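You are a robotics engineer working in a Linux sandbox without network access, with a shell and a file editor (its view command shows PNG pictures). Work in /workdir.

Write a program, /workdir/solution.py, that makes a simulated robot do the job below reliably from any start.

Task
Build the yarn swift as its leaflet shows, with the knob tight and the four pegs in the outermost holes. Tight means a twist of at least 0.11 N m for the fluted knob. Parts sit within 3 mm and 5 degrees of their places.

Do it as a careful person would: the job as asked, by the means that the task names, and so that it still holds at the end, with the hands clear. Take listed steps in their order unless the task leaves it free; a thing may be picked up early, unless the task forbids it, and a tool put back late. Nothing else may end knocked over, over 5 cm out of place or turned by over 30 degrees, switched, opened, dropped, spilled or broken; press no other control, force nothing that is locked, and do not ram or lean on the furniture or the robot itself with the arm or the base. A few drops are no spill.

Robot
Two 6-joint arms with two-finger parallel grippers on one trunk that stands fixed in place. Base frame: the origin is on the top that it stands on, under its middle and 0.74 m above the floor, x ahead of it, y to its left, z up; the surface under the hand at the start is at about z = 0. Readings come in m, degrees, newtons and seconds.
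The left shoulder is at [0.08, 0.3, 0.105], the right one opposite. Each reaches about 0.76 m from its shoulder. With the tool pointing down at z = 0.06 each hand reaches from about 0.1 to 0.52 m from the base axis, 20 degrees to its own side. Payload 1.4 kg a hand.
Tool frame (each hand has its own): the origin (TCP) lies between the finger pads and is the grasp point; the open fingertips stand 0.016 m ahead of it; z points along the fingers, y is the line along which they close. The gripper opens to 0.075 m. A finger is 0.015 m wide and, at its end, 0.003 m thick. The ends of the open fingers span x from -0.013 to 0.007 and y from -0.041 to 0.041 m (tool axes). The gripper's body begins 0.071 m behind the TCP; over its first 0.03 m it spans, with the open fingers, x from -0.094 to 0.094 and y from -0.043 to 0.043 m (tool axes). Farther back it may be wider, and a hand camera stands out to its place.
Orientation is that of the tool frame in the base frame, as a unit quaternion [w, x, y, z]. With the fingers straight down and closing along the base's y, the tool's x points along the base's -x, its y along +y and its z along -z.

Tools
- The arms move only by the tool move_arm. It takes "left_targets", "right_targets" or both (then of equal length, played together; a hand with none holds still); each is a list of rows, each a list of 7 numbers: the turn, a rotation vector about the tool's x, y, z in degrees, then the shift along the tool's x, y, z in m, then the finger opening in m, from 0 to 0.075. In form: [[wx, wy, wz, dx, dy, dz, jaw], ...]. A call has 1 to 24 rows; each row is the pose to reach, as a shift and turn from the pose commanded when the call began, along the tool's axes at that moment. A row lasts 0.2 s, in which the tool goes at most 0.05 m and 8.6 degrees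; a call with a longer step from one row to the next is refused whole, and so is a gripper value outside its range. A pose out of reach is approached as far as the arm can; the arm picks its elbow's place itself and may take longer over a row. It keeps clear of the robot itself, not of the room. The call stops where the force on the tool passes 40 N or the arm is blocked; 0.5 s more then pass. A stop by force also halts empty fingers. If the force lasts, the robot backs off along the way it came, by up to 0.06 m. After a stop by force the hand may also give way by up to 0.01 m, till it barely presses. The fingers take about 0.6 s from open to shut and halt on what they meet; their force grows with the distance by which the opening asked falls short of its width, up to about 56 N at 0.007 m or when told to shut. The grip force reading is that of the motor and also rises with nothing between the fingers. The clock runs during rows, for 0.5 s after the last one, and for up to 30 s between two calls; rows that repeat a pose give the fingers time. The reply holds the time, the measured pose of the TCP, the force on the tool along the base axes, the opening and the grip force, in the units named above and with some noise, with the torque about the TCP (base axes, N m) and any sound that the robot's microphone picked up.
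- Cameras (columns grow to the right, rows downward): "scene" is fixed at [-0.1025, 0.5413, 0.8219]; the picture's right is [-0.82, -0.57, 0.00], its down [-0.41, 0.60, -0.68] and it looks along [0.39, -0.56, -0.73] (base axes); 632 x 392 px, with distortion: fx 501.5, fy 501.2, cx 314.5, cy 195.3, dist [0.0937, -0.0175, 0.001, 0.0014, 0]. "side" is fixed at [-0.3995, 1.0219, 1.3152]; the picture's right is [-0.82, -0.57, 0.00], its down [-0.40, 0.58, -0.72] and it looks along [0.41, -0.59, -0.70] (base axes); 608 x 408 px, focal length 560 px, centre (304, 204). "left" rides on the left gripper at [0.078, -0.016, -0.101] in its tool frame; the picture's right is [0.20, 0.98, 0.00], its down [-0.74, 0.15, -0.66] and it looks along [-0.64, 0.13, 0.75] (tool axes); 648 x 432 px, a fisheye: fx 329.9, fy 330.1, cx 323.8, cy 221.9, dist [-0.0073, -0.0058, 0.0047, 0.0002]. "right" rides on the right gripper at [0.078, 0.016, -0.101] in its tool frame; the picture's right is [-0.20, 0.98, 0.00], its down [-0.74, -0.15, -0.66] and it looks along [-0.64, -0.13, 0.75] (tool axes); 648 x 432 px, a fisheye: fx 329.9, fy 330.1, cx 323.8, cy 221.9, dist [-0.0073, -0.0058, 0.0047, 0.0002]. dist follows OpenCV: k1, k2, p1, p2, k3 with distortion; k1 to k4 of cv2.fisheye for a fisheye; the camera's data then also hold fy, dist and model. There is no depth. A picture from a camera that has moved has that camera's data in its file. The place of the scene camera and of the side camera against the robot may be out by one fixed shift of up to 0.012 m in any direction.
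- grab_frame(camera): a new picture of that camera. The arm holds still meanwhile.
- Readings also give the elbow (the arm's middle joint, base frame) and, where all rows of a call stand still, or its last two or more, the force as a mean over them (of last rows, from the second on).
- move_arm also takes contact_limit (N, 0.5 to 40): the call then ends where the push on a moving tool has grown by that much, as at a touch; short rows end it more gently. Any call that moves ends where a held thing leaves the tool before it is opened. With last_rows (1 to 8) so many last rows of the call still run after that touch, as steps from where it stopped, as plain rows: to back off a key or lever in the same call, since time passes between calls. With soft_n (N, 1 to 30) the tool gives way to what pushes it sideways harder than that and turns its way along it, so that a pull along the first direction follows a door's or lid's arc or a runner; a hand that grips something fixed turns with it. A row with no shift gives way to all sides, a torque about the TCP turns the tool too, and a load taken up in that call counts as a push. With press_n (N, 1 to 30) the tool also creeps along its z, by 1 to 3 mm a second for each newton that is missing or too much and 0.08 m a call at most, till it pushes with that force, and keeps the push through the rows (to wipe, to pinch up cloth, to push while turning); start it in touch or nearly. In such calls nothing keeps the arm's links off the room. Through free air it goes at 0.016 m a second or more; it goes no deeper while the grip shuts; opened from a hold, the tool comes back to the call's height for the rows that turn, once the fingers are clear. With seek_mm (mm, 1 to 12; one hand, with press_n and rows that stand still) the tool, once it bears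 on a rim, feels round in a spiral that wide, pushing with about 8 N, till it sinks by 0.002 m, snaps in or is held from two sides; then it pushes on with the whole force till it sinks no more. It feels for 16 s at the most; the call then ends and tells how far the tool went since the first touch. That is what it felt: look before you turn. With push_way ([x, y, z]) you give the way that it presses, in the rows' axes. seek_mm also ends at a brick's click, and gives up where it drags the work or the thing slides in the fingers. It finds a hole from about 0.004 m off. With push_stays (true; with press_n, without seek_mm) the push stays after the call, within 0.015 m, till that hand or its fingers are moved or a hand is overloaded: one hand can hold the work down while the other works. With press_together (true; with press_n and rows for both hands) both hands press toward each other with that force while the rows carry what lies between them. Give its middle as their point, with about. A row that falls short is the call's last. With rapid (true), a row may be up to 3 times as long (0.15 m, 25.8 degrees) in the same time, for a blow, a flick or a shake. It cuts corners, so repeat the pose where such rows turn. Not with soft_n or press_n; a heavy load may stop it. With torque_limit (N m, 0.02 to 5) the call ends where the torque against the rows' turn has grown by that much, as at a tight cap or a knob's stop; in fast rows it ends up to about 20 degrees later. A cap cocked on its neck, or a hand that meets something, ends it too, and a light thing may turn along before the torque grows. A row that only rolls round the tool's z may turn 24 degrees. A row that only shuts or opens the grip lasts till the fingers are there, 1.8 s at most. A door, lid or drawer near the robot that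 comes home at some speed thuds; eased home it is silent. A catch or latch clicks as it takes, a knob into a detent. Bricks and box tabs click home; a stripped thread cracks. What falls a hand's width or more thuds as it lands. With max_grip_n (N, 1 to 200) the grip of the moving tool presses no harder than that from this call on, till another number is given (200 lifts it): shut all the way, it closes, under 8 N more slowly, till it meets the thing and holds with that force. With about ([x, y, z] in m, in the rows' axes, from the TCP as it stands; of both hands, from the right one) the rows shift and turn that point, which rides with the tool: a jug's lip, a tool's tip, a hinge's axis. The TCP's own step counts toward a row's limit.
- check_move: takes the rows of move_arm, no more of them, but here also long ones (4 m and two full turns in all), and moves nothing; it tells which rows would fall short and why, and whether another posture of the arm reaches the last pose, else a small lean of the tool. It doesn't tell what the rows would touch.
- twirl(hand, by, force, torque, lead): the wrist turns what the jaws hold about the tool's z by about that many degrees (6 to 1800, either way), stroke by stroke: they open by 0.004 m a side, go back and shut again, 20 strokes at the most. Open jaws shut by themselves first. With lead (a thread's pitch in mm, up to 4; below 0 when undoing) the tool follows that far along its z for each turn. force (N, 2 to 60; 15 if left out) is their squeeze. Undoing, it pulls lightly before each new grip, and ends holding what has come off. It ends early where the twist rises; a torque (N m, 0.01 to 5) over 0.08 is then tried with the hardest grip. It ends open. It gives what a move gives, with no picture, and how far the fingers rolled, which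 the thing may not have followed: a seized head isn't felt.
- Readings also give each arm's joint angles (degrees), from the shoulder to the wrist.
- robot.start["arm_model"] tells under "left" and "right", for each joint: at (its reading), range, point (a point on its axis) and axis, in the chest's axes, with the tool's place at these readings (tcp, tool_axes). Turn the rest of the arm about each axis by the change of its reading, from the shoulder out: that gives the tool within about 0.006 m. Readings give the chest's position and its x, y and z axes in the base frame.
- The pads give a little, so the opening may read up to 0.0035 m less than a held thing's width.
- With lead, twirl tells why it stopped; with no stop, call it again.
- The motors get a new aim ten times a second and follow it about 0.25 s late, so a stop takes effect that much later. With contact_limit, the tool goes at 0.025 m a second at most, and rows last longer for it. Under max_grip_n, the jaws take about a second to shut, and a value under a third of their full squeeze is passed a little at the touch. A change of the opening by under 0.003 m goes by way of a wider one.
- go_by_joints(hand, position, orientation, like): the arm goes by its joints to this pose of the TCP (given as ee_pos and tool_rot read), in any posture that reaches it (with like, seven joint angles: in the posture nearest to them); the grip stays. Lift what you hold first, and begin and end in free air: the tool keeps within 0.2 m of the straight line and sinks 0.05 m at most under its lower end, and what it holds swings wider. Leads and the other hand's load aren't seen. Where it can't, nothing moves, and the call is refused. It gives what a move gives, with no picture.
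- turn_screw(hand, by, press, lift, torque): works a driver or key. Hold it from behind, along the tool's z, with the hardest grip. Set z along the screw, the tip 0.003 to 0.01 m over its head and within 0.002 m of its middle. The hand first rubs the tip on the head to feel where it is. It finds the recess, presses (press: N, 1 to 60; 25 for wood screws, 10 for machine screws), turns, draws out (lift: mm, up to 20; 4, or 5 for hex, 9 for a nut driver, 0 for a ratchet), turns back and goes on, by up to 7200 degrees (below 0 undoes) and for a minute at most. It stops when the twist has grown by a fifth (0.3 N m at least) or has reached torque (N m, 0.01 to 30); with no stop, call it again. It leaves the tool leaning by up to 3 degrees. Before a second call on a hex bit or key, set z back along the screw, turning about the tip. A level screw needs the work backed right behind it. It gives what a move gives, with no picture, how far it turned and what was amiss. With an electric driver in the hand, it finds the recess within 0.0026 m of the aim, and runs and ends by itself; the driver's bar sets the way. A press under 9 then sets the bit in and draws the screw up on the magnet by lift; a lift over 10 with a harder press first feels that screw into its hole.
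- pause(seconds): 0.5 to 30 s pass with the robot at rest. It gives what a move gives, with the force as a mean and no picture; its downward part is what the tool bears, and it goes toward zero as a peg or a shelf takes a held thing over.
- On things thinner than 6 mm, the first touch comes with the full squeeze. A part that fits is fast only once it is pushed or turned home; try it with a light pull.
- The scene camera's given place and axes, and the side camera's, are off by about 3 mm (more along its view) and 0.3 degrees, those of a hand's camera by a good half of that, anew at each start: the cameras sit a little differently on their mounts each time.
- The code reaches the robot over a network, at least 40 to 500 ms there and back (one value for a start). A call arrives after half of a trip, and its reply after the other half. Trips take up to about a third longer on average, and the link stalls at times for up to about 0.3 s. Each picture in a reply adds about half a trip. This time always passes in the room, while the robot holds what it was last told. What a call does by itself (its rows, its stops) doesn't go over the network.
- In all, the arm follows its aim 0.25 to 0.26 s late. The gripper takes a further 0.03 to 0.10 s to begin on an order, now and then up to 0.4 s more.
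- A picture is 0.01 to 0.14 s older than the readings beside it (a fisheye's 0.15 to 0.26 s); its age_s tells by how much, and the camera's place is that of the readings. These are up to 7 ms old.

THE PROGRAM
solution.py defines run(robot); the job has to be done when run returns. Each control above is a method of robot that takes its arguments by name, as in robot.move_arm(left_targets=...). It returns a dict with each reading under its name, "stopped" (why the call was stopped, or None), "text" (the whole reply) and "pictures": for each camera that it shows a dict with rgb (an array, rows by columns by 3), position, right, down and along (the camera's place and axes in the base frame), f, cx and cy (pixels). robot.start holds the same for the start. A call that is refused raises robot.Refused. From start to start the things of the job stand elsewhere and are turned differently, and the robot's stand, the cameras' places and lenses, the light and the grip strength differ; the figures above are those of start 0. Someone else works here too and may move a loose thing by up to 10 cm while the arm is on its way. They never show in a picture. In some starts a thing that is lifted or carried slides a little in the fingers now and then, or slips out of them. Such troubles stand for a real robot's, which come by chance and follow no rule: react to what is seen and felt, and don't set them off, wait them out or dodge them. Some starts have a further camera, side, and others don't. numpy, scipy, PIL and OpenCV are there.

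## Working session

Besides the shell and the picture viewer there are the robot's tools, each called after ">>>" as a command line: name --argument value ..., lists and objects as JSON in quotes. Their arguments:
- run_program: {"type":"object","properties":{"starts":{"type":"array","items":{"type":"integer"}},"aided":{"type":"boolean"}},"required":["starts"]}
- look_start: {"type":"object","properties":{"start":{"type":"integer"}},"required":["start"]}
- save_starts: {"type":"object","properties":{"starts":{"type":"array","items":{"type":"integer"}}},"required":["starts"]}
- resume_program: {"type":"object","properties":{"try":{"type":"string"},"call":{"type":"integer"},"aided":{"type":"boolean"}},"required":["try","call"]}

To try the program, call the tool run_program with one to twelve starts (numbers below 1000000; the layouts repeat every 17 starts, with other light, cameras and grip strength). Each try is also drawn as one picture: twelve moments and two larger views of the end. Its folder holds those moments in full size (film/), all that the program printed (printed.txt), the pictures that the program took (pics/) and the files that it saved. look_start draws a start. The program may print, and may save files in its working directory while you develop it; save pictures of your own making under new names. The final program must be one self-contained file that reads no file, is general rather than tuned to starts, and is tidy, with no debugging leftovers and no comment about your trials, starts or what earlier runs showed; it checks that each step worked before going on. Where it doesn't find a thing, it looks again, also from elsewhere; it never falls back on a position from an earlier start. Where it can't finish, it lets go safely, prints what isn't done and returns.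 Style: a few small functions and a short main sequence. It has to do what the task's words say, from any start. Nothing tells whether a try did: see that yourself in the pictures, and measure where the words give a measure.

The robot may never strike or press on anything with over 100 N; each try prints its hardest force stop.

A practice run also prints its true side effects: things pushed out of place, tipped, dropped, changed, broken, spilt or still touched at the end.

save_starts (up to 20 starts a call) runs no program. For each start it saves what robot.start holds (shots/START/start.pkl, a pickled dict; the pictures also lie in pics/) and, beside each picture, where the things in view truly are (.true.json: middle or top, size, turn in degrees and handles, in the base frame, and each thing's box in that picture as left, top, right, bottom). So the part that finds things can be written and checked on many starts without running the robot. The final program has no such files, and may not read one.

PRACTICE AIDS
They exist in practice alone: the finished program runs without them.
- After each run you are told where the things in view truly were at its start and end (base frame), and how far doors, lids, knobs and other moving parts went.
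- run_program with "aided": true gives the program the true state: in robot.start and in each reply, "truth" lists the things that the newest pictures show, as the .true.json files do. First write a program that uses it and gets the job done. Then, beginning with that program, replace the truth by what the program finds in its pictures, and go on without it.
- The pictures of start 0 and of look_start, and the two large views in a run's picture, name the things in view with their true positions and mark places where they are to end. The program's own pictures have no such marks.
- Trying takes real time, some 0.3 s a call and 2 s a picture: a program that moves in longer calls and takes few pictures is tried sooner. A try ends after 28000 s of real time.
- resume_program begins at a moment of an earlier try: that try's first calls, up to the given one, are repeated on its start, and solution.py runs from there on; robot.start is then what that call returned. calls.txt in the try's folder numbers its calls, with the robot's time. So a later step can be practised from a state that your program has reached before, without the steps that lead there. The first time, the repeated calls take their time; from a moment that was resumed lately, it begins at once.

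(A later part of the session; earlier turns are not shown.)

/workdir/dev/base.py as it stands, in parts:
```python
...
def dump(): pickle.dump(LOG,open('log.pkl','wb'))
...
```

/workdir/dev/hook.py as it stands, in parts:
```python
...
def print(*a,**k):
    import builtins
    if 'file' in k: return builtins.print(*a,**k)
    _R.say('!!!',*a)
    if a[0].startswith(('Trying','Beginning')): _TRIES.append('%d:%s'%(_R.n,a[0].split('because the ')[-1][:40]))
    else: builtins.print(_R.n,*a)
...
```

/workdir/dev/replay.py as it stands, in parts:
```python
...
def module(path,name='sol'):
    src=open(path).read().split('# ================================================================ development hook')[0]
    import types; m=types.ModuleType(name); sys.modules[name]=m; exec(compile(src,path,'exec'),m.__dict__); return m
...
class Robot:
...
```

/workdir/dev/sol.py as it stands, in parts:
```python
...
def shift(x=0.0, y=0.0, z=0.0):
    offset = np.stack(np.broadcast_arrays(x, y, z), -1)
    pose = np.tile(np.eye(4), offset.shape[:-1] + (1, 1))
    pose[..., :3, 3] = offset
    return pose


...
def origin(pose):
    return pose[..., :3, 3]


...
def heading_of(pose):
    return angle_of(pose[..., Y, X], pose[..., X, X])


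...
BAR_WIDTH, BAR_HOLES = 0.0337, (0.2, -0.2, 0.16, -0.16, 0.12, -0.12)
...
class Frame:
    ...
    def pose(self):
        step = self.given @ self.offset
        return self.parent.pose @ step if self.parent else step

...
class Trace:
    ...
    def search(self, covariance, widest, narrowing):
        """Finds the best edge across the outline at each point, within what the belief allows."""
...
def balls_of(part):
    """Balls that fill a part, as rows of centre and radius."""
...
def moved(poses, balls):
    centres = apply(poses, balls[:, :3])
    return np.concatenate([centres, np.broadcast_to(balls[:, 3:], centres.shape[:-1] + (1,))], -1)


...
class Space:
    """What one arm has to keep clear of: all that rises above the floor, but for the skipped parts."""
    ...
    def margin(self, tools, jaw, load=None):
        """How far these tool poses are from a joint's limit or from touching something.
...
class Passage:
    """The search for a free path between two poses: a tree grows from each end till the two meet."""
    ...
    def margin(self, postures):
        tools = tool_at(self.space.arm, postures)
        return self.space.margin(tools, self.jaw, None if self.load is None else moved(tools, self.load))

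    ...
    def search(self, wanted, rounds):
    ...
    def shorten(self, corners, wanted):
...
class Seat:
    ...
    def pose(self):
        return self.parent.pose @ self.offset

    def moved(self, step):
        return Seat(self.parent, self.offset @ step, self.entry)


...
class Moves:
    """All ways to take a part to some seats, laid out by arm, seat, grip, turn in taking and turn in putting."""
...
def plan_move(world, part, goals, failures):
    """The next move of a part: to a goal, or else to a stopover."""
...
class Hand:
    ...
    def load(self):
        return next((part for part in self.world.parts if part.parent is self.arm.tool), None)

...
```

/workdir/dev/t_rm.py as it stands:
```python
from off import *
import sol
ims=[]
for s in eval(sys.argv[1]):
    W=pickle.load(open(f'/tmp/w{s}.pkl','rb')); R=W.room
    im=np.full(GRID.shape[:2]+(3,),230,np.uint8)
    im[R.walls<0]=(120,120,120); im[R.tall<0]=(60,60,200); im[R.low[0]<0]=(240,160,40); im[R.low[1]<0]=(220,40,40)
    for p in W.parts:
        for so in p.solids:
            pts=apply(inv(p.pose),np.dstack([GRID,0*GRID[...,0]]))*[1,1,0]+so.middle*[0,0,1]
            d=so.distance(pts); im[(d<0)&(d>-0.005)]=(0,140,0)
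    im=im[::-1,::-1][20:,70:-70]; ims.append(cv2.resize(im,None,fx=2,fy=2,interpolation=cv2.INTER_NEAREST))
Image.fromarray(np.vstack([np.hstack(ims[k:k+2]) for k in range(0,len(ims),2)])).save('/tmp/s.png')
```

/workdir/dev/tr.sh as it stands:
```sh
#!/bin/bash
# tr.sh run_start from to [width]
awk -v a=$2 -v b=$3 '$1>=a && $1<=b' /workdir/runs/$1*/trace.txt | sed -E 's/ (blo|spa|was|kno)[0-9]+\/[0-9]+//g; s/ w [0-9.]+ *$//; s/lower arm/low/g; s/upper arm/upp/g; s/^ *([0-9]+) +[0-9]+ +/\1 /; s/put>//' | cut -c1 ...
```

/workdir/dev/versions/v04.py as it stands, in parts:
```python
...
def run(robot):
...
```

>>> run_program --starts '[56,50,52,54]' --aided true

```text
start 56: the program ran to its end; ended at 186 s after 94 calls; force stops 0; side effects: none; picture: runs/026_start56/film.png
truly, at the start (base frame, m): swift foot middle [0.261, -0.03, 0.045], turned -18.0 degrees; thick spacer middle [0.415, -0.093, 0.011], turned 52.0 degrees; nylon washer middle [0.483, -0.123, 0.004], turned 105.0 degrees; lower swift arm middle [0.139, 0.237, 0.01], turned 45.0 degrees; upper swift arm middle [0.488, -0.244, 0.01], turned 51.0 degrees; swift peg middle [0.138, 0.065, 0.072], turned -36.0 degrees; swift peg middle [0.165, 0.101, 0.072], turned -36.0 degrees; swift peg middle [0.192, 0.137, 0.072], turned -36.0 degrees; swift peg middle [0.218, 0.173, 0.072], turned -36.0 degrees; fluted knob middle [0.365, -0.225, 0.013], turned 35.0 degrees; leaflet middle [0.492, 0.157, 0.133], turned -38.0 degrees; peg block middle [0.178, 0.119, 0.012], turned -36.0 degrees; tulip bloom middle [0.0, 0.354, 0.02], turned -45.0 degrees; tulip bloom middle [-0.018, 0.442, 0.02], turned -45.0 degrees; tulip bloom middle [-0.071, 0.283, 0.02], turned -45.0 degrees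; tulip bloom middle [-0.088, 0.371, 0.02], turned -45.0 degrees
truly, at the end (base frame, m): swift foot middle [0.271, -0.064, 0.045], turned -17.0 degrees; thick spacer middle [0.27, -0.064, 0.037], turned 53.0 degrees; nylon washer middle [0.483, -0.123, 0.004], turned 105.0 degrees; lower swift arm middle [0.174, 0.272, 0.01], turned 59.0 degrees; upper swift arm middle [0.488, -0.244, 0.01], turned 51.0 degrees; swift peg middle [0.138, 0.065, 0.072], turned -36.0 degrees; swift peg middle [0.165, 0.101, 0.072], turned -36.0 degrees; swift peg middle [0.192, 0.137, 0.072], turned -36.0 degrees; swift peg middle [0.218, 0.173, 0.072], turned -36.0 degrees; fluted knob middle [0.365, -0.225, 0.013], turned 35.0 degrees; tulip bloom middle [-0.018, 0.442, 0.02], turned -45.0 degrees; tulip bloom middle [0.0, 0.354, 0.02], turned -45.0 degrees; tulip bloom middle [-0.088, 0.371, 0.02], turned -45.0 degrees; tulip bloom middle [-0.071, 0.283, 0.02], turned -45.0 degrees; leaflet middle [-0.05, 0.727, 0.133], turned -45.0 degrees; peg block middle [0.178, 0.119, 0.012], turned -36.0 degrees
93 Stopped, because no hand can bring the lower arm to its place. Not done: the lower arm, the upper arm, the washer, the knob, the pegs.
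94 retries 2 93:Beginning the step anew, because no hand 93:Beginning the step anew, because no hand calls 94 sim 186 real 365

start 50: the program ran to its end; ended at 833 s after 450 calls; force stops 0; side effects: none; picture: runs/026_start50/film.png
truly, at the start (base frame, m): swift foot middle [0.291, -0.123, 0.045], turned -119.0 degrees; thick spacer middle [0.345, -0.508, 0.011], turned -61.0 degrees; nylon washer middle [0.121, -0.2, 0.004], turned 161.0 degrees; lower swift arm middle [0.377, 0.182, 0.01], turned 178.0 degrees; upper swift arm middle [0.32, -0.395, 0.01], turned -1.0 degrees; swift peg middle [0.186, 0.082, 0.072], turned -101.0 degrees; swift peg middle [0.231, 0.074, 0.072], turned -101.0 degrees; swift peg middle [0.275, 0.065, 0.072], turned -101.0 degrees; swift peg middle [0.319, 0.057, 0.072], turned -101.0 degrees; fluted knob middle [0.245, -0.279, 0.013], turned -6.0 degrees; tulip bloom middle [0.3, 0.35, 0.02], turned -90.0 degrees; tulip bloom middle [0.35, 0.425, 0.02], turned -90.0 degrees; leaflet middle [0.516, -0.116, 0.133], turned -90.0 degrees; tulip bloom middle [0.25, 0.425, 0.02], turned -90.0 degrees; tulip bloom middle [0.2, 0.35, 0.02], turned -90.0 degrees; peg block middle [0.253, 0.07, 0.012], turned -101.0 degrees
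truly, at the end (base frame, m): swift foot middle [0.211, -0.068, 0.045], turned -121.0 degrees; thick spacer middle [0.211, -0.068, 0.037], turned -35.0 degrees; nylon washer middle [0.211, -0.068, 0.072], turned -158.0 degrees; lower swift arm middle [0.211, -0.068, 0.058], turned 116.0 degrees; upper swift arm middle [0.211, -0.068, 0.058], turned 26.0 degrees; swift peg middle [0.122, 0.112, 0.116], turned -123.0 degrees; swift peg middle [0.3, -0.247, 0.116], turned -124.0 degrees; swift peg middle [0.39, 0.02, 0.116], turned -111.0 degrees; swift peg middle [0.032, -0.156, 0.116], turned -79.0 degrees; fluted knob middle [0.211, -0.068, 0.09], turned 103.0 degrees; tulip bloom middle [0.15, 0.425, 0.02], turned -90.0 degrees; tulip bloom middle [0.25, 0.425, 0.02], turned -90.0 degrees; tulip bloom middle [0.2, 0.35, 0.02], turned -90.0 degrees; tulip bloom middle [0.3, 0.35, 0.02], turned -90.0 degrees; soil pad middle [0.145, 0.65, 0.026], turned -90.0 degrees; tulip bloom middle [0.35, 0.425, 0.02], turned -90.0 degrees
449 The yarn swift is built.
450 retries 1 129:lower arm does not lie well in the hand. calls 450 sim 833 real 1266

start 52: the program ran to its end; ended at 3162 s after 1101 calls; force stops 0; side effects: none; picture: runs/026_start52/film.png
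truly, at the start (base frame, m): swift foot middle [0.409, -0.296, 0.045], turned -7.0 degrees; thick spacer middle [0.169, -0.431, 0.011], turned 58.0 degrees; nylon washer middle [0.29, -0.471, 0.004], turned -108.0 degrees; lower swift arm middle [0.308, -0.024, 0.01], turned 2.0 degrees; upper swift arm middle [0.227, -0.532, 0.01], turned 179.0 degrees; swift peg middle [0.182, -0.151, 0.072], turned -89.0 degrees; swift peg middle [0.227, -0.15, 0.072], turned -89.0 degrees; swift peg middle [0.272, -0.15, 0.072], turned -89.0 degrees; swift peg middle [0.317, -0.149, 0.072], turned -89.0 degrees; fluted knob middle [0.279, -0.343, 0.013], turned 45.0 degrees; tulip bloom middle [0.35, 0.225, 0.02], turned -90.0 degrees; tulip bloom middle [0.45, 0.225, 0.02], turned -90.0 degrees; tulip bloom middle [0.4, 0.15, 0.02], turned -90.0 degrees; clay planter middle [0.37, 0.45, 0.023], turned -90.0 degrees; tulip bloom middle [0.25, 0.225, 0.02], turned -90.0 degrees; tulip bloom middle [0.3, 0.15, 0.02], turned -90.0 degrees
truly, at the end (base frame, m): swift foot middle [0.372, -0.37, 0.045], turned -7.0 degrees; thick spacer middle [0.372, -0.37, 0.037], turned 41.0 degrees; nylon washer middle [0.29, -0.471, 0.004], turned -108.0 degrees; lower swift arm middle [0.372, -0.37, 0.058], turned 32.0 degrees; upper swift arm middle [0.372, -0.37, 0.058], turned 122.0 degrees; swift peg middle [0.182, -0.151, 0.072], turned -89.0 degrees; swift peg middle [0.227, -0.15, 0.072], turned -89.0 degrees; swift peg middle [0.272, -0.15, 0.072], turned -89.0 degrees; swift peg middle [0.317, -0.149, 0.072], turned -89.0 degrees; fluted knob middle [0.443, -0.16, 0.013], turned 60.0 degrees; tulip bloom middle [0.3, 0.15, 0.02], turned -90.0 degrees; tulip bloom middle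 [0.25, 0.225, 0.02], turned -90.0 degrees; tulip bloom middle [0.35, 0.225, 0.02], turned -90.0 degrees; tulip bloom middle [0.4, 0.15, 0.02], turned -90.0 degrees; tulip bloom middle [0.45, 0.225, 0.02], turned -90.0 degrees; soil pad middle [0.245, 0.45, 0.026], turned -90.0 degrees
1101 ^^^^^^^^^^^^^^^^^^
  File "solution.py", line 1541, in search
    hand.look()
    ~~~~~~~~~^^
  File "solution.py", line 1972, in _look2
    W=h.world; W.debug=None; _look(h); T=h.traces
                             ~~~~~^^^
  File "solution.py", line 1485, in look
    world, before, view = self.world, self.view, self.snap()
                                                 ~~~~~~~~~^^
  File "solution.py", line 1479, in snap
    picture = self.robot.grab_frame(camera=self.arm.name)["pictures"][self.arm.name]
              ~~~~~~~~~~~~~~~~~~~~~^^^^^^^^^^^^^^^^^^^^^^
  File "solution.py", line 1954, in grab_frame
    def grab_frame(s,**kw): return s._do('grab_frame',kw)
                                   ~~~~~^^^^^^^^^^^^^^^^^
  File "solution.py", line 1947, in _do
    if s.n>1100: raise RuntimeError('call limit')
                 ^^^^^^^^^^^^^^^^^^^^^^^^^^^^^^^^
RuntimeError: call limit

1101 retries 28 198:washer is not to be found. 233:washer is not to be found. 268:washer is not to be found. calls 1101 sim 3162 real 4364

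start 54: the program ran to its end; ended at 1026 s after 466 calls; force stops 0; side effects: none; picture: runs/026_start54/film.png
truly, at the start (base frame, m): swift foot middle [0.346, 0.014, 0.045], turned 105.0 degrees; thick spacer middle [0.164, -0.011, 0.011], turned 8.0 degrees; nylon washer middle [0.156, 0.152, 0.004], turned -91.0 degrees; lower swift arm middle [0.5, 0.386, 0.01], turned -167.0 degrees; upper swift arm middle [0.356, -0.223, 0.01], turned -2.0 degrees; swift peg middle [0.235, 0.161, 0.072], turned -76.0 degrees; swift peg middle [0.279, 0.172, 0.072], turned -76.0 degrees; swift peg middle [0.323, 0.183, 0.072], turned -76.0 degrees; swift peg middle [0.366, 0.193, 0.072], turned -76.0 degrees; fluted knob middle [0.497, 0.27, 0.013], turned -127.0 degrees; peg block middle [0.301, 0.177, 0.012], turned -76.0 degrees; tulip bloom middle [0.4, 0.55, 0.02], turned -90.0 degrees; tulip bloom middle [0.3, 0.55, 0.02], turned -90.0 degrees; leaflet middle [0.644, 0.08, 0.133], turned -90.0 degrees; tulip bloom middle [0.35, 0.625, 0.02], turned -90.0 degrees; tulip bloom middle [0.45, 0.625, 0.02], turned -90.0 degrees
truly, at the end (base frame, m): swift foot middle [0.261, -0.033, 0.045], turned 98.0 degrees; thick spacer middle [0.261, -0.033, 0.037], turned 28.0 degrees; nylon washer middle [0.261, -0.033, 0.072], turned -30.0 degrees; lower swift arm middle [0.261, -0.033, 0.058], turned 142.0 degrees; upper swift arm middle [0.262, -0.033, 0.058], turned 52.0 degrees; swift peg middle [0.419, -0.157, 0.116], turned -85.0 degrees; swift peg middle [0.138, -0.19, 0.116], turned -113.0 degrees; swift peg middle [0.104, 0.09, 0.116], turned -113.0 degrees; swift peg middle [0.385, 0.125, 0.116], turned -142.0 degrees; fluted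 knob middle [0.261, -0.033, 0.09], turned -150.0 degrees; tulip bloom middle [0.3, 0.55, 0.02], turned -90.0 degrees; tulip bloom middle [0.25, 0.625, 0.02], turned -90.0 degrees; tulip bloom middle [0.35, 0.625, 0.02], turned -90.0 degrees; tulip bloom middle [0.4, 0.55, 0.02], turned -90.0 degrees; peg block middle [0.3, 0.177, 0.012], turned -76.0 degrees; tulip bloom middle [0.45, 0.625, 0.02], turned -90.0 degrees
465 The yarn swift is built.
466 retries 1 39:foot is not where it was. calls 466 sim 1026 real 1431
```

```bash
cd /workdir/dev; for s in 56 52 50 54; do echo == $s; grep -E '!!!|===|SITE|FIND' ../runs/026_start$s/trace.txt | cut -c1-190 | head -48; done
```

```text
== 56
 28    40   FIND foot True 12 [0.91] [259.8 -30.4 -0.0]
 28    40   FIND lower arm True 12 [0.95] [139.3 238.1 0.0]
 28    40   FIND upper arm True 12 [0.93] [488.4 -243.4 -0.1]
 28    40   FIND block True 12 [0.97] [179.5 119.9 0.1]
 28    40   FIND spacer True 12 [0.97] [415.9 -93.5 -0.0]
 28    40   FIND washer True 12 [0.82 0.23 0.25 0.24 0.12 0.26 0.33 0.13 0.12] [484.0 -123.5 0.0]
 28    40   FIND knob True 12 [0.96] [365.3 -225.0 -0.1]
 28    40 === DRAG lower arm [139.6 238.0 0.0] by [50.2 -3.5 0.0 -0.0 0.0 14.7]
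 41    76 === PICK spacer right [416.0 -93.6 -0.0] posture [30.11 0.41 0.02 0.11 10.01 -0.00]
 52    93 === PUT spacer right [261.0 -29.0 26.1] posture [53.37 0.34 0.04 -23.71 10.89 -0.03]
 73   123   SITE 0.24/4 [15.0 -30.0 -0.6] margins [20 15 20 19 19 20 16 20 20]
 73   123 === PICK foot right [262.0 -31.2 0.6] posture [53.10 0.34 0.07 -8.87 10.00 -0.12]
 87   143 === PUT foot right [277.0 -61.2 0.0] posture [47.75 0.32 0.07 -3.30 9.93 -0.05]
 93   152 !!! Beginning the step anew, because no hand can bring the lower arm to its place.
 93   152   SITE 0.06/4 [0.0 0.0 -0.0] margins [19 15 13 20 20 11 20 20]
 93   152 !!! Beginning the step anew, because no hand can bring the lower arm to its place.
 93   152   SITE 0.06/4 [0.0 0.0 -0.0] margins [19 15 13 20 20 11 20 20]
 93   152 !!! Stopped, because no hand can bring the lower arm to its place. Not done: the lower arm, the upper arm, the washer, the knob, the pegs.
 94   186 !!! retries 2 93:Beginning the step anew, because no hand 93:Beginning the step anew, because no hand calls 94 sim 186 real 365
== 52
 28    40   FIND foot True 12 [0.95] [408.5 -296.8 -0.0]
 28    40   FIND lower arm True 12 [0.92] [306.4 -23.5 0.0]
 28    40   FIND upper arm True 12 [0.94] [223.8 -532.4 -0.0]
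 28    40   FIND block True 12 [0.95] [247.9 -150.4 0.1]
 28    40   FIND spacer True 12 [0.86] [166.8 -431.6 -0.0]
 28    40   FIND washer True 12 [0.81 0.40 0.40 0.38 0.34 0.25 0.21 0.15 0.07] [288.7 -472.2 0.0]
 28    40   FIND knob True 12 [0.97] [276.7 -343.3 -0.0]
 28    40 === PICK spacer right [166.8 -431.7 -0.0] posture [-50.95 0.17 0.02 80.94 9.99 0.00]
 38    66 === PUT spacer right [408.0 -296.7 26.1] posture [0.51 0.35 0.05 13.87 11.26 -0.01]
 61    99   SITE 1.30/42 [-30.0 -75.0 -0.6] margins [8 -5 5 20 17 20 3 20 20]
 61    99 === PICK knob right [277.3 -344.1 -0.1] posture [-11.48 0.22 0.02 25.04 10.02 -0.01]
 69   131 === PUT knob right [440.0 -160.0 0.0] posture [20.19 0.40 0.02 10.25 11.88 -0.06]
 75   143 === PICK foot right [406.5 -298.0 0.7] posture [0.38 0.35 0.07 -15.26 9.94 -0.21]
 90   163 === PUT foot right [377.0 -372.3 0.0] posture [-12.89 0.32 0.07 -2.82 9.80 0.14]
 96   172 === PICK lower arm right [306.4 -23.9 -0.0] posture [44.87 0.39 0.02 -42.80 9.96 -0.02]
108   190 === PUT lower arm right [371.2 -370.5 48.3] posture [-9.05 0.34 0.07 39.56 10.42 0.04]
131   233   SITE 0.15/1 [0.0 0.0 -0.6] margins [16 10 20 20 20 20 20]
131   233 === PICK upper arm right [227.6 -530.9 -0.4] posture [-49.20 0.31 0.02 48.38 -0.12 -0.30]
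142   248 === PUT upper arm right [372.2 -369.4 48.2] posture [-16.43 0.34 0.06 -42.25 0.30 0.25]
165   292   SITE 0.21/1 [0.0 0.0 -0.5] margins [8 20 20 20 20 20]
165   292 === PICK washer right [291.4 -469.9 -0.1] posture [-36.29 0.29 0.02 -23.58 9.98 -0.00]
167   296   FIND washer False 1 [0.33 0.31 0.24 0.18 0.32 0.12 0.17 0.31 0.00] [291.4 -469.9 -0.1]
169   300   FIND washer False 2 [0.28 0.16 0.31 0.38 0.32 0.23 0.44 0.37 0.00] [291.4 -470.0 -0.1]
171   304   FIND washer False 3 [0.30 0.28 0.14 0.31 0.11 0.29 0.17 0.43 0.00] [291.2 -470.1 -0.1]
173   308   FIND washer False 4 [0.30 0.24 0.28 0.14 0.39 0.11 0.17 0.33 0.00] [291.2 -470.1 -0.1]
175   313   FIND washer False 5 [0.35 0.22 0.41 0.21 0.16 0.48 0.32 0.24 0.00] [291.1 -470.2 -0.1]
177   319   FIND washer False 6 [0.33 0.34 0.24 0.21 0.46 0.18 0.32 0.24 0.19] [291.4 -470.7 -0.1]
179   325   FIND washer False 7 [0.35 0.36 0.21 0.22 0.49 0.43 0.18 0.31 0.19] [291.4 -470.7 -0.1]
181   333   FIND washer False 8 [0.35 0.34 0.21 0.49 0.36 0.21 0.18 0.31 0.19] [291.4 -470.7 -0.1]
183   340   FIND washer False 9 [0.36 0.35 0.49 0.21 0.33 0.13 0.16 0.29 0.19] [291.4 -470.7 -0.1]
186   354   FIND washer False 10 [0.37 0.47 0.24 0.19 0.34 0.31 0.33 0.27 0.19] [291.6 -470.6 -0.1]
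188   361   FIND washer False 11 [0.37 0.28 0.17 0.47 0.28 0.24 0.19 0.36 0.22] [291.6 -470.6 -0.1]
190   367   FIND washer False 12 [0.25 0.37 0.22 0.17 0.33 0.26 0.47 0.20 0.22] [291.6 -470.5 -0.1]
192   372   FIND washer False 13 [0.31 0.33 0.37 0.17 0.11 0.47 0.26 0.24 0.22] [291.6 -470.5 -0.1]
194   379   FIND washer False 14 [0.31 0.33 0.37 0.17 0.36 0.47 0.23 0.24 0.22] [291.6 -470.5 -0.1]
196   387   FIND washer False 15 [0.36 0.32 0.37 0.17 0.34 0.47 0.23 0.34 0.23] [291.5 -470.6 -0.1]
198   396   FIND washer False 16 [0.36 0.32 0.37 0.17 0.28 0.29 0.47 0.19 0.23] [291.5 -470.6 -0.1]
198   396 !!! Trying again, because the washer is not to be found.
199   402 === PICK washer right [291.5 -470.6 -0.1] posture [-36.38 0.29 0.02 -23.55 9.98 -0.00]
202   406   FIND washer False 1 [0.31 0.40 0.32 0.28 0.23 0.08 0.17 0.32 0.00] [291.5 -470.6 -0.1]
204   409   FIND washer False 2 [0.30 0.14 0.31 0.32 0.35 0.26 0.28 0.23 0.00] [291.6 -470.6 -0.1]
206   413   FIND washer False 3 [0.30 0.26 0.31 0.09 0.36 0.30 0.11 0.17 0.00] [291.7 -470.6 -0.1]
208   417   FIND washer False 4 [0.30 0.24 0.30 0.09 0.36 0.31 0.11 0.17 0.00] [291.6 -470.6 -0.1]
210   422   FIND washer False 5 [0.33 0.24 0.36 0.21 0.16 0.44 0.28 0.24 0.00] [291.6 -470.6 -0.1]
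212   427   FIND washer False 6 [0.35 0.35 0.24 0.22 0.47 0.15 0.29 0.35 0.32] [291.5 -470.9 -0.1]
214   434   FIND washer False 7 [0.35 0.32 0.39 0.24 0.21 0.48 0.15 0.34 0.30] [291.5 -470.9 -0.1]
216   442   FIND washer False 8 [0.35 0.34 0.39 0.21 0.21 0.48 0.15 0.36 0.30] [291.5 -470.9 -0.1]
218   450   FIND washer False 9 [0.36 0.36 0.21 0.49 0.38 0.13 0.32 0.13 0.30] [291.5 -470.8 -0.1]
== 50
 28    40   FIND foot True 12 [0.91] [291.3 -122.4 -0.0]
 28    40   FIND lower arm True 12 [0.84 0.91] [377.1 183.7 0.0]
 28    40   FIND upper arm True 12 [0.95] [319.2 -394.8 -0.1]
 28    40   FIND block True 12 [0.98] [252.7 70.8 0.1]
 28    40   FIND spacer True 12 [0.96] [345.0 -509.0 -0.0]
 28    40   FIND washer True 12 [0.91] [121.9 -199.5 0.0]
 28    40   FIND knob True 12 [0.97] [244.9 -278.8 -0.0]
 28    40 === DRAG upper arm [319.9 -395.2 -0.1] by [25.5 9.1 0.0 0.0 0.0 2.6]
 41    69 === DRAG washer [121.7 -199.9 0.0] by [19.7 11.2 0.0 -0.0 0.0 -0.0]
 52    88 === PICK spacer right [346.0 -509.6 -0.0] posture [-36.24 0.35 0.02 21.30 10.01 0.00]
 62   102 === PUT spacer right [292.8 -123.0 26.1] posture [37.25 0.29 0.04 -24.64 10.50 0.00]
 82   130   SITE 0.56/10 [-75.0 60.0 -0.7] margins [20 16 17 11 15 20 19 20 20]
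 82   130 === PICK foot right [291.1 -123.2 0.7] posture [37.43 0.29 0.07 5.55 9.81 -0.02]
 96   154 === PUT foot right [216.1 -63.2 0.0] posture [56.62 0.28 0.07 -13.12 10.50 -0.15]
102   167 === PICK lower arm left [377.4 182.1 -0.1] posture [-18.81 0.37 0.02 16.89 20.06 -0.06]
113   185 === PUT lower arm left [212.1 -66.7 48.1] posture [-67.08 0.43 0.07 4.85 20.14 0.11]
129   208 !!! Trying again, because the lower arm does not lie well in the hand.
130   216 === PUT lower arm left [212.3 -67.2 48.4] posture [-67.08 0.43 0.06 4.54 24.19 0.30]
151   251   SITE 0.13/1 [0.0 0.0 -0.4] margins [12 12 19 19 20 20 18]
151   251 === PICK upper arm right [344.0 -387.8 -0.2] posture [-15.41 0.33 0.02 16.62 10.13 -0.17]
161   270 === PUT upper arm right [212.2 -66.4 48.3] posture [53.93 0.31 0.07 -25.97 10.31 0.21]
182   309   SITE 0.05/1 [0.0 0.0 -0.2] margins [13 19 20 20 20 18]
182   309 === PICK washer right [139.3 -188.3 -0.4] posture [54.64 0.14 0.02 -68.23 0.05 -0.06]
191   323 === PUT washer right [212.6 -66.9 68.2] posture [56.74 0.28 0.09 -27.95 -0.17 -0.05]
204   344   SITE 0.00/1 [0.0 0.0 -0.1] margins [19 20 20 20 18]
204   344 === PICK knob right [245.2 -278.2 -0.3] posture [6.71 0.19 0.02 -118.11 -0.05 -0.09]
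214   362 === PUT knob right [211.9 -67.1 85.1] posture [56.83 0.28 0.11 -57.69 1.05 0.03]
333   648   SITE 0.00/1 [0.0 0.0 -0.1] margins [19 20 20 18]
333   648 === PICK peg left [274.6 65.3 9.3] posture [-47.50 0.32 0.12 21.79 25.07 -0.21]
344   670 === PUT peg left [389.2 23.7 52.3] posture [-39.98 0.43 0.17 7.97 24.13 -0.64]
365   695   SITE 0.00/1 [0.0 0.0 -0.1] margins [20 20 20]
365   695 === PICK peg right [318.3 57.6 9.3] posture [54.19 0.44 0.12 9.98 29.84 -0.12]
374   713 === PUT peg right [32.1 -157.0 53.0] posture [101.08 0.15 0.17 -14.89 29.76 0.25]
397   746   SITE 0.00/1 [0.0 0.0 -0.1] margins [18 20]
397   746 === PICK peg left [186.1 82.1 9.5] posture [-59.92 0.25 0.12 34.16 25.10 -0.10]
406   765 === PUT peg left [121.0 112.0 52.4] posture [-72.08 0.20 0.17 22.97 24.75 0.55]
421   785   SITE 0.00/1 [0.0 0.0 -0.1] margins [20]
421   785 === PICK peg right [230.1 74.7 9.4] posture [65.61 0.41 0.12 -17.09 19.97 -0.11]
430   804 === PUT peg right [300.5 -246.0 53.0] posture [12.61 0.25 0.17 13.26 19.78 0.42]
449   829 !!! The yarn swift is built.
450   833 !!! retries 1 129:lower arm does not lie well in the hand. calls 450 sim 833 real 1266
== 54
 28    50   FIND foot True 12 [0.91] [346.0 14.5 -0.0]
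 28    50   FIND lower arm True 12 [0.87] [354.9 -223.9 0.0]
 28    50   FIND upper arm True 12 [0.85 0.35 0.46 0.24 0.38 0.18 0.13 0.57 0.01 0.62 0.55 0.56 0.40 0.85 0.85 0.48 0.35] [500.2 387.5 -0.1]
 28    50   FIND block True 12 [0.98] [299.6 178.4 0.1]
 28    50   FIND spacer True 12 [0.96] [161.9 -10.1 -0.0]
 28    50   FIND washer True 12 [0.93] [154.6 152.7 0.0]
 28    50   FIND knob True 12 [0.96] [495.8 271.6 -0.0]
 28    50 === PICK spacer right [161.8 -10.1 -0.0] posture [70.65 0.31 0.02 -10.52 19.99 0.02]
 37    88 === PUT spacer right [344.7 14.2 26.0] posture [47.85 0.43 0.04 11.29 22.03 0.21]
 39    92   FIND foot True 1 [0.71 0.15 0.03 0.03] [264.3 45.4 0.0]
 39    92 !!! Trying again, because the foot is not where it was.
 40    96 === PUT spacer right [264.3 45.4 26.0] posture [59.50 0.40 0.04 29.28 21.83 0.40]
 64   133   SITE 0.62/59 [0.0 -75.0 -0.4] margins [20 3 10 12 20 20 20 20 10]
 64   133 === PICK foot right [263.7 44.2 0.4] posture [59.37 0.40 0.07 -0.24 9.85 0.09]
 76   179 === PUT foot right [263.7 -30.8 0.0] posture [52.88 0.34 0.07 1.26 8.69 -0.09]
 82   194 === PICK lower arm left [499.2 388.2 0.2] posture [11.45 0.48 0.02 1.34 20.07 0.01]
 97   224 === PUT lower arm left [260.2 -32.4 48.1] posture [-57.15 0.42 0.07 21.38 20.37 0.22]
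120   276   SITE 0.23/1 [0.0 0.0 -0.6] margins [20 17 20 10 20 20 10]
120   276 === PICK upper arm right [354.4 -222.6 -0.4] posture [16.84 0.27 0.02 -19.05 10.17 -0.23]
135   307 === PUT upper arm right [260.2 -32.4 48.4] posture [53.25 0.30 0.07 -0.48 10.81 0.16]
159   355   SITE 0.23/1 [0.0 0.0 -0.5] margins [17 20 10 20 20 10]
159   355 === PICK washer left [153.7 152.9 -0.3] posture [-57.50 0.17 0.02 -78.03 19.94 -0.06]
170   382 === PUT washer left [260.3 -32.7 68.6] posture [-58.97 0.39 0.09 -10.41 20.44 0.18]
184   406   SITE 0.22/1 [0.0 0.0 -0.5] margins [20 10 20 20 10]
184   406 === PICK knob left [496.0 272.7 -0.4] posture [-3.59 0.44 0.02 -16.05 19.99 -0.08]
194   424 === PUT knob left [259.2 -33.0 85.5] posture [-59.18 0.39 0.11 18.04 20.49 0.77]
326   773   SITE 0.22/1 [0.0 0.0 -0.4] margins [10 20 20 10]
326   773 === PICK peg left [364.9 195.3 9.0] posture [-18.94 0.32 0.12 17.93 25.26 -0.13]
339   802 === PUT peg left [387.9 121.9 52.7] posture [-28.48 0.37 0.17 18.62 25.53 -0.29]
361   835   SITE 0.20/1 [0.0 0.0 -0.4] margins [10 20 11]
361   835 === PICK peg left [320.9 184.5 8.9] posture [-23.87 0.29 0.12 22.90 25.09 -0.10]
372   852 === PUT peg left [105.6 95.9 53.0] posture [-77.35 0.21 0.17 22.76 25.32 -0.36]
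397   896   SITE 0.21/1 [0.0 0.0 -0.3] margins [11 11]
397   896 === PICK peg right [233.3 162.6 9.1] posture [69.50 0.49 0.12 -10.46 24.93 -0.17]
411   925 === PUT peg right [413.9 -159.4 53.6] posture [21.57 0.38 0.17 27.89 25.10 0.73]
429   956   SITE 0.04/1 [0.0 0.0 -0.3] margins [13]
429   956 === PICK peg right [276.8 173.5 9.2] posture [65.43 0.52 0.12 -6.30 29.94 -0.20]
444   982 === PUT peg right [135.9 -187.9 53.1] posture [56.00 0.14 0.17 -19.15 30.04 -0.23]
465  1020 !!! The yarn swift is built.
466  1026 !!! retries 1 39:foot is not where it was. calls 466 sim 1026 real 1431
```

```bash
cd /workdir/dev; export OMP_NUM_THREADS=1 OPENBLAS_NUM_THREADS=1; cat replay.py t_show.py; ./tr.sh 026_start52 160 172 220; ls ../runs/026_start52/pics | sed -n 1,400p | tr '\n' ' ' | cut -c1-600
```

```text
"""Replays a logged run with the code that made it; keeps a snapshot of the world before each look."""
import sys,glob,pickle,os,importlib.util,copy
sys.path.insert(0,'/workdir/dev')
import numpy as np, cv2
from PIL import Image
from vis import save,grid,crop
np.set_printoptions(precision=4,suppress=True,linewidth=200)
def module(path,name='sol'):
    src=open(path).read().split('# ================================================================ development hook')[0]
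    import types; m=types.ModuleType(name); sys.modules[name]=m; exec(compile(src,path,'exec'),m.__dict__); return m
class Done(BaseException): pass
class Robot:
    class Refused(Exception): pass
    def __init__(s,run,stop=10**9):
        s.run=run; s.start,s.log=pickle.load(open(run+'/log.pkl','rb')); s.n=0; s.stop=stop
        s.pics=sorted(f for f in glob.glob(run+'/pics/*.png') if not os.path.basename(f).startswith('000')); s.k=0
    def _do(s,name):
        if s.n>=min(len(s.log),s.stop): raise Done
        m,kw,r=s.log[s.n]; s.n+=1
        if m!=name: print('desync at',s.n); raise Done
        if name=='grab_frame':
            r=copy.deepcopy(r)
            for c in r['pictures']: r['pictures'][c]['rgb']=np.array(Image.open(s.pics[s.k]).convert('RGB')); s.k+=1
            s.reply=r
        return r
    def move_arm(s,**kw): return s._do('move_arm')
    def grab_frame(s,**kw): return s._do('grab_frame')
def snapshots(run,version,stop=10**9):
    """call number -> pickled (world, arm name, picture, jaw, table tone, truth), just before the picture is digested"""
    m=module(version); R=Robot(run,stop); S={}; snap=m.Hand.snap
    def snap2(h):
        tone=h.view and h.view.table; v=snap(h); room,h.world.room=h.world.room,None
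        S[R.n]=pickle.dumps((h.world,h.arm.name,R.pics[R.k-1],{k:x for k,x in R.reply['pictures'][h.arm.name].items() if k!='rgb'},h.width,tone,R.reply.get('truth'))); h.world.room=room; return v
    m.Hand.snap=snap2
    try: m.run(R)
    except Done: pass
    pickle.dump(S,open(run+'/snaps.pkl','wb')); return S
def state(run,n,m):
    W,name,f,pic,jaw,tone,truth=pickle.loads(pickle.load(open(run+'/snaps.pkl','rb'))[n])
    for p in W.parts: p.become(p.kind)
    pic['rgb']=np.array(Image.open(f).convert('RGB')); arm=[a for a in W.arms if a.name==name][0]
    log=pickle.load(open(run+'/log.pkl','rb'))[1]; arm.latest=arm.read_tool([r for k,kw,r in log[:n] if k=='move_arm'][-1])
    return W,m.View(arm,pic,jaw,tone),pic['rgb'],truth
def draw(view,rgb,traces,k=2):
    im=cv2.resize(rgb,None,fx=k,fy=k,interpolation=cv2.INTER_CUBIC)
    edge=cv2.morphologyEx(np.uint8(cv2.resize(view.clear,None,fx=k,fy=k)<0.5),cv2.MORPH_GRADIENT,np.ones((2,2)))>0; im[edge]=(0,255,255)
    for t in traces:
        for u,a,f in zip(t.pixels,t.agrees(),t.found):
            cv2.circle(im,tuple(int(v) for v in np.round(((u+0.5)*k-0.5)*8)),10 if k>1 else 5,(0,255,0) if a else (255,255,0) if f else (255,0,0),-1,cv2.LINE_AA,3)
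    return im
if __name__=='__main__':
    print(len(snapshots(sys.argv[1],sys.argv[2],int(sys.argv[3]) if len(sys.argv)>3 else 10**9)))
from replay import *
m=module('sol.py'); run=glob.glob('/workdir/runs/'+sys.argv[1]+'*')[0]; ims=[]; k=float(sys.argv[3]) if len(sys.argv)>3 else 1
for n in eval(sys.argv[2]):
    W,v,rgb,truth=state(run,n,m); T=m.digest(W.belief,v,W.known(),W.known()); im=draw(v,rgb,T,k)
    if len(sys.argv)>4: x0,y0,x1,y1=[int(k*a) for a in eval(sys.argv[4])]; im=im[y0:y1,x0:x1].copy()
    cv2.putText(im,str(n),(5,20),0,0.7,(255,0,255),2); ims.append(im)
save('/tmp/s.png',grid(ims,2))
160 r slide_down 4 tcp [390.2 -395.9 66.7] lag [-0.1 0.1 0.6 -0.4 0.6 0.1] miss [-0.0 0.6 5.9]
161 LOOK slide_down foo100/40 low90/95 upp*70/61 guess 0 0.68 inhand [32.9 0.1 15.0] off [0.3 0.9 2.3] upp err [1.2 2.1 2.7] tilt 0.5/1 yaw -0.2 low err [1.0 1.2 0.5] tilt 0.1/0 yaw 0.1
162 r  3 tcp [389.6 -395.1 66.7] lag [-0.0 -0.5 0.0 0.2 0.4 -0.0] miss [-0.6 0.7 0.4]
163 r set_jaw 3 tcp [389.0 -394.7 66.9] lag [-0.1 -0.4 -0.1 0.1 0.4 -0.1] miss [-0.5 -0.7 -2.8]
164 r rise 7 tcp [388.3 -394.8 123.3] lag [-0.0 -0.2 -0.1 -0.1 0.1 -0.0] miss [-0.7 0.2 -1.4]
165 LOOK check_seat foo100/40 low97/116 upp88/85 upp err [0.8 1.6 0.5] tilt 0.2/0 yaw -0.1 low err [0.7 1.5 0.5] tilt 0.1/0 yaw 0.2
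165 SITE 0.21/1 [0.0 0.0 -0.5] margins [8 20 20 20 20 20]
165 === PICK washer right [291.4 -469.9 -0.1] posture [-36.29 0.29 0.02 -23.58 9.98 -0.00]
166 r pick>travel 6 tcp [293.5 -469.9 68.0] lag [-0.3 -0.7 0.9 -0.6 0.1 -0.1] miss [2.3 0.2 0.8]
167 LOOK pick foo100/37 low90/126 upp92/58 washer err [1.4 1.1 -0.1] tilt 0.0/0
167 FIND washer False 1 [0.33 0.31 0.24 0.18 0.32 0.12 0.17 0.31 0.00] [291.4 -469.9 -0.1]
168 r search>travel 7 tcp [210.0 -411.7 168.9] lag [0.0 -0.1 -0.1 0.0 0.3 -0.1] miss [-0.7 -0.8 -0.9]
169 LOOK pick>search foo92/40 low96/104 upp87/59 washer err [1.4 1.0 -0.1] tilt 0.0/0
169 FIND washer False 2 [0.28 0.16 0.31 0.38 0.32 0.23 0.44 0.37 0.00] [291.4 -470.0 -0.1]
170 r search>travel 6 tcp [243.6 -336.7 169.9] lag [-0.0 -0.0 0.1 -0.1 0.1 -0.1] miss [0.0 -0.1 0.3]
171 LOOK pick>search foo98/40 low98/79 upp90/96 peg100/51 peg100/62 washer err [1.2 0.9 -0.1] tilt 0.0/0
171 FIND washer False 3 [0.30 0.28 0.14 0.31 0.11 0.29 0.17 0.43 0.00] [291.2 -470.1 -0.1]
172 r search>travel 10 tcp [150.8 -463.4 169.4] lag [-0.2 -0.1 -0.0 -0.1 -0.1 0.1] miss [0.6 0.6 -0.2]
000_left.json 000_left.png 000_right.json 000_right.png 000_scene.json 000_scene.png 000_side.json 000_side.png 005_left.json 005_left.png 007_left.json 007_left.png 009_left.json 009_left.png 012_left.json 012_left.png 014_left.json 014_left.png 017_left.json 017_left.png 020_right.json 020_right.png 023_right.json 023_right.png 025_right.json 025_right.png 028_right.json 028_right.png 030_right.json 030_right.png 033_right.json 033_right.png 038_right.json 038_right.png 040_right.json 040_right.png 046_right.json 046_right.png 049_right.json 049_right.png 053_right.json 053_right.png 057_rig
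```

```bash
cd /workdir/dev; export OMP_NUM_THREADS=1 OPENBLAS_NUM_THREADS=1; (python replay.py /workdir/runs/026_start52 versions/v04.py 176 > /tmp/a.txt 2>&1 & python - > /tmp/b.txt 2>&1 <<'EOF'
from replay import *
m=module('versions/v04.py'); R=Robot('/workdir/runs/026_start56',93); keep={}
pm=m.plan_move
def pm2(W,part,goals,f):
    if part.kind=='lower arm': pickle.dump((W,goals),open('/tmp/l5.pkl','wb')); raise Done
    return pm(W,part,goals,f)
m.plan_move=pm2
try: m.run(R)
except Done: print('done',R.n)
EOF
wait); cat /tmp/a.txt /tmp/b.txt; python t_show.py 026_start52 "[165,167,169,173]" 1
```

```text
Trying again, because the foot does not lie well in the hand.
desync at 96
31
done 93Traceback (most recent call last):
  File "/workdir/dev/t_show.py", line 4, in <module>
    W,v,rgb,truth=state(run,n,m); T=m.digest(W.belief,v,W.known(),W.known()); im=draw(v,rgb,T,k)
                  ~~~~~^^^^^^^^^
  File "/workdir/dev/replay.py", line 39, in state
    W,name,f,pic,jaw,tone,truth=pickle.loads(pickle.load(open(run+'/snaps.pkl','rb'))[n])
                                             ~~~~~~~~~~~~~~~~~~~~~~~~~~~~~~~~~~~~~~~~^^^
KeyError: 165
```

View /tmp/s.png

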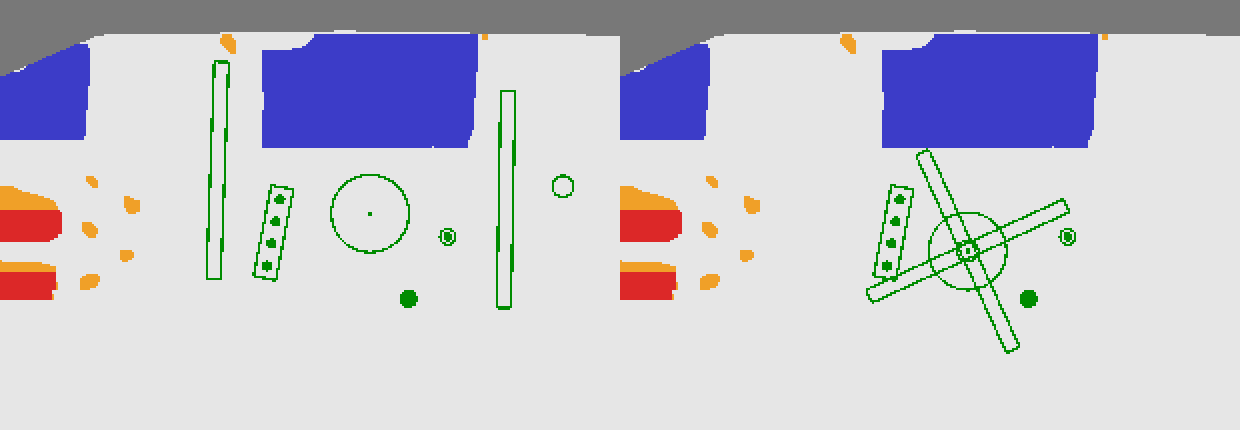

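```bash
cd /workdir/dev; export OMP_NUM_THREADS=1 OPENBLAS_NUM_THREADS=1; python - <<'EOF'
s=open('replay.py').read()
s=s.replace("s.pics=sorted(f for f in glob.glob(run+'/pics/*.png') if not os.path.basename(f).startswith('000'))","s.pics=sorted((f for f in glob.glob(run+'/pics/*.png') if not os.path.basename(f).startswith('000')),key=lambda f:int(os.path.basename(f).split('_')[0]))")
open('replay.py','w').write(s)
EOF
cat > t_x.py <<'EOF'
from off import *
import sol
W,goals=pickle.load(open('/tmp/l5.pkl','rb')); p=W.lower
print(origin(p.pose),heading_of(p.pose),origin(goals[0].pose),heading_of(goals[0].pose),[a.park for a in W.arms])
M=Moves(W,p,goals); print('taking',M.taking.max((1,2,3,4)),'putting',M.putting.max((1,2,3,4)),'margin',M.margin.max((1,2,3,4)))
pp=sol.plan_path
def pp2(space,start,goal,jaw,load=None):
    t=time.time(); P=Passage(space,start,goal,jaw,load); r=pp(space,start,goal,jaw,load); print(space.arm.name,P.ends.round(2).tolist(),P.at_ends,None if r is None else r[1],'%.0fs'%(time.time()-t)); return r
sol.plan_path=pp2
try: print(plan_move(W,p,goals,0))
except Trouble as e: print(e)
pickle.dump(W,open('/tmp/w99.pkl','wb'))
EOF
(python replay.py /workdir/runs/026_start52 versions/v04.py 176 > /tmp/a.txt 2>&1 & python t_x.py > /tmp/b.txt 2>&1; wait); cat /tmp/a.txt /tmp/b.txt; python t_rm.py "[99,5]"; cp /tmp/s.png /tmp/s2.png; python t_show.py 026_start52 "[165,167,169,173]" 1
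```

```text
58
[ 0.1764  0.2691 -0.    ] 59.245929661698185 [ 0.2719 -0.0657  0.048 ] -0.7821985218527175 [array([60.  ,  0.17,  0.2 ,  0.  , 30.  ,  0.  ]), array([-60.  ,   0.17,   0.2 ,   0.  ,  30.  ,   0.  ])]
taking [ 0.0199 -0.0028] putting [0.0196 0.0198] margin [ 0.0144 -0.0028]
left [[-1.46, 0.13, 0.07, 60.7, 19.93, 0.02], [-56.33, 0.44, 0.12, 55.56, 20.04, -0.03]] [0.0227 0.0147] None 16s
left [[-1.46, 0.13, 0.07, 60.69, 29.93, 0.02], [-73.53, 0.55, 0.06, 13.53, 30.0, -0.0]] [0.0227 0.0219] None 20s
no hand can bring the lower arm to its place
```

View /tmp/s.png

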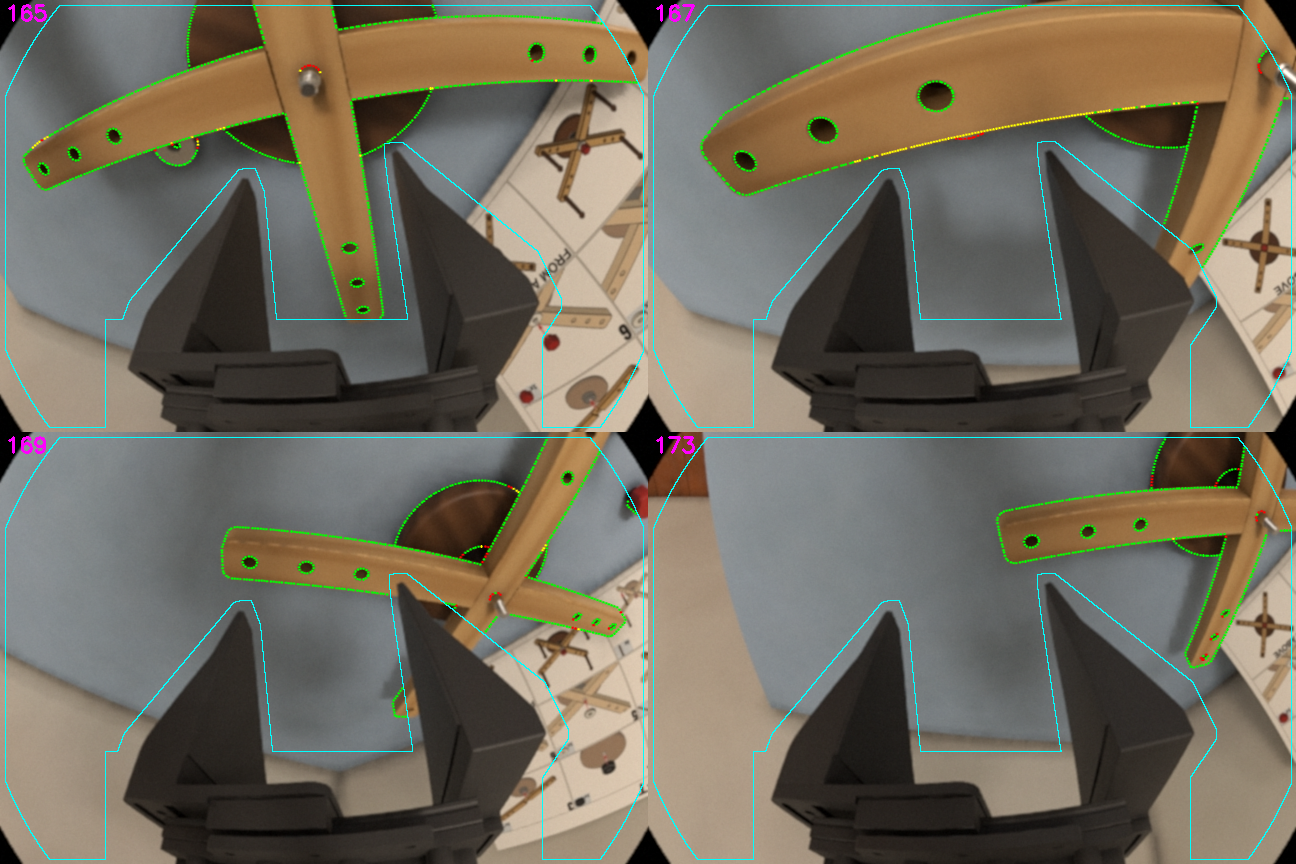

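View /tmp/s2.png

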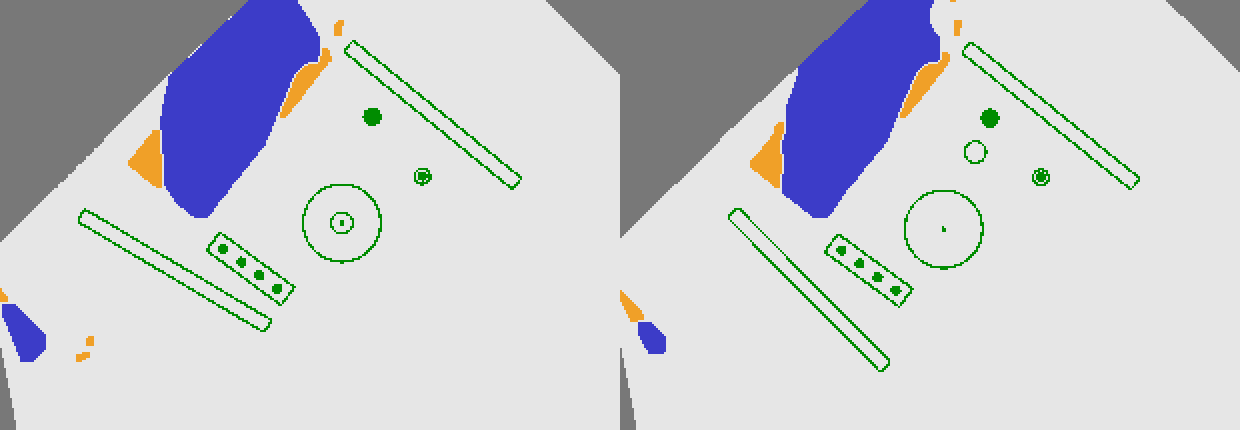

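```bash
cd /workdir/dev; export OMP_NUM_THREADS=1 OPENBLAS_NUM_THREADS=1; cat > t_x.py <<'EOF'
from off import *
import sol
W,goals=pickle.load(open('/tmp/l5.pkl','rb')); p=W.lower; a=W.arms[0]
M=Moves(W,p,goals); k=0
for g,t,u in np.argwhere(M.margin[0,0]>0.003):
    k+=1
    if k%2!=int(sys.argv[1]): continue
    grip=M.turns[t]@M.grips[g]; start=shift(z=0.05)@p.pose@grip; goal=shift(z=goals[0].hover)@M.ends[0,g,u]; load=moved(inv(grip),balls_of(p)); S=Space(W,a,[p])
    t0=time.time(); P=Passage(S,start,goal,BAR_WIDTH,load); r=P.search(0.007,100)
    print(g,t,u,'%.3f'%M.margin[0,0,g,t,u],P.ends.round(2).tolist(),None if r is None else len(r),'%.0fs'%(time.time()-t0),flush=True)
    if r is not None and k<5: print(P.shorten(r,0.007).round(2))
EOF
(timeout 300 python t_x.py 0 > /tmp/a.txt 2>&1 & timeout 300 python t_x.py 1 > /tmp/b.txt 2>&1; wait); cat /tmp/a.txt /tmp/b.txt
```

```text
4 0 0 0.010 [[-1.46, 0.13, 0.07, 60.69, 29.93, 0.02], [-56.33, 0.44, 0.12, 55.57, 30.04, -0.03]] None 8s
2 0 0 0.014 [[-1.46, 0.13, 0.07, 60.7, 19.93, 0.02], [-56.33, 0.44, 0.12, 55.56, 20.04, -0.03]] None 9s
```

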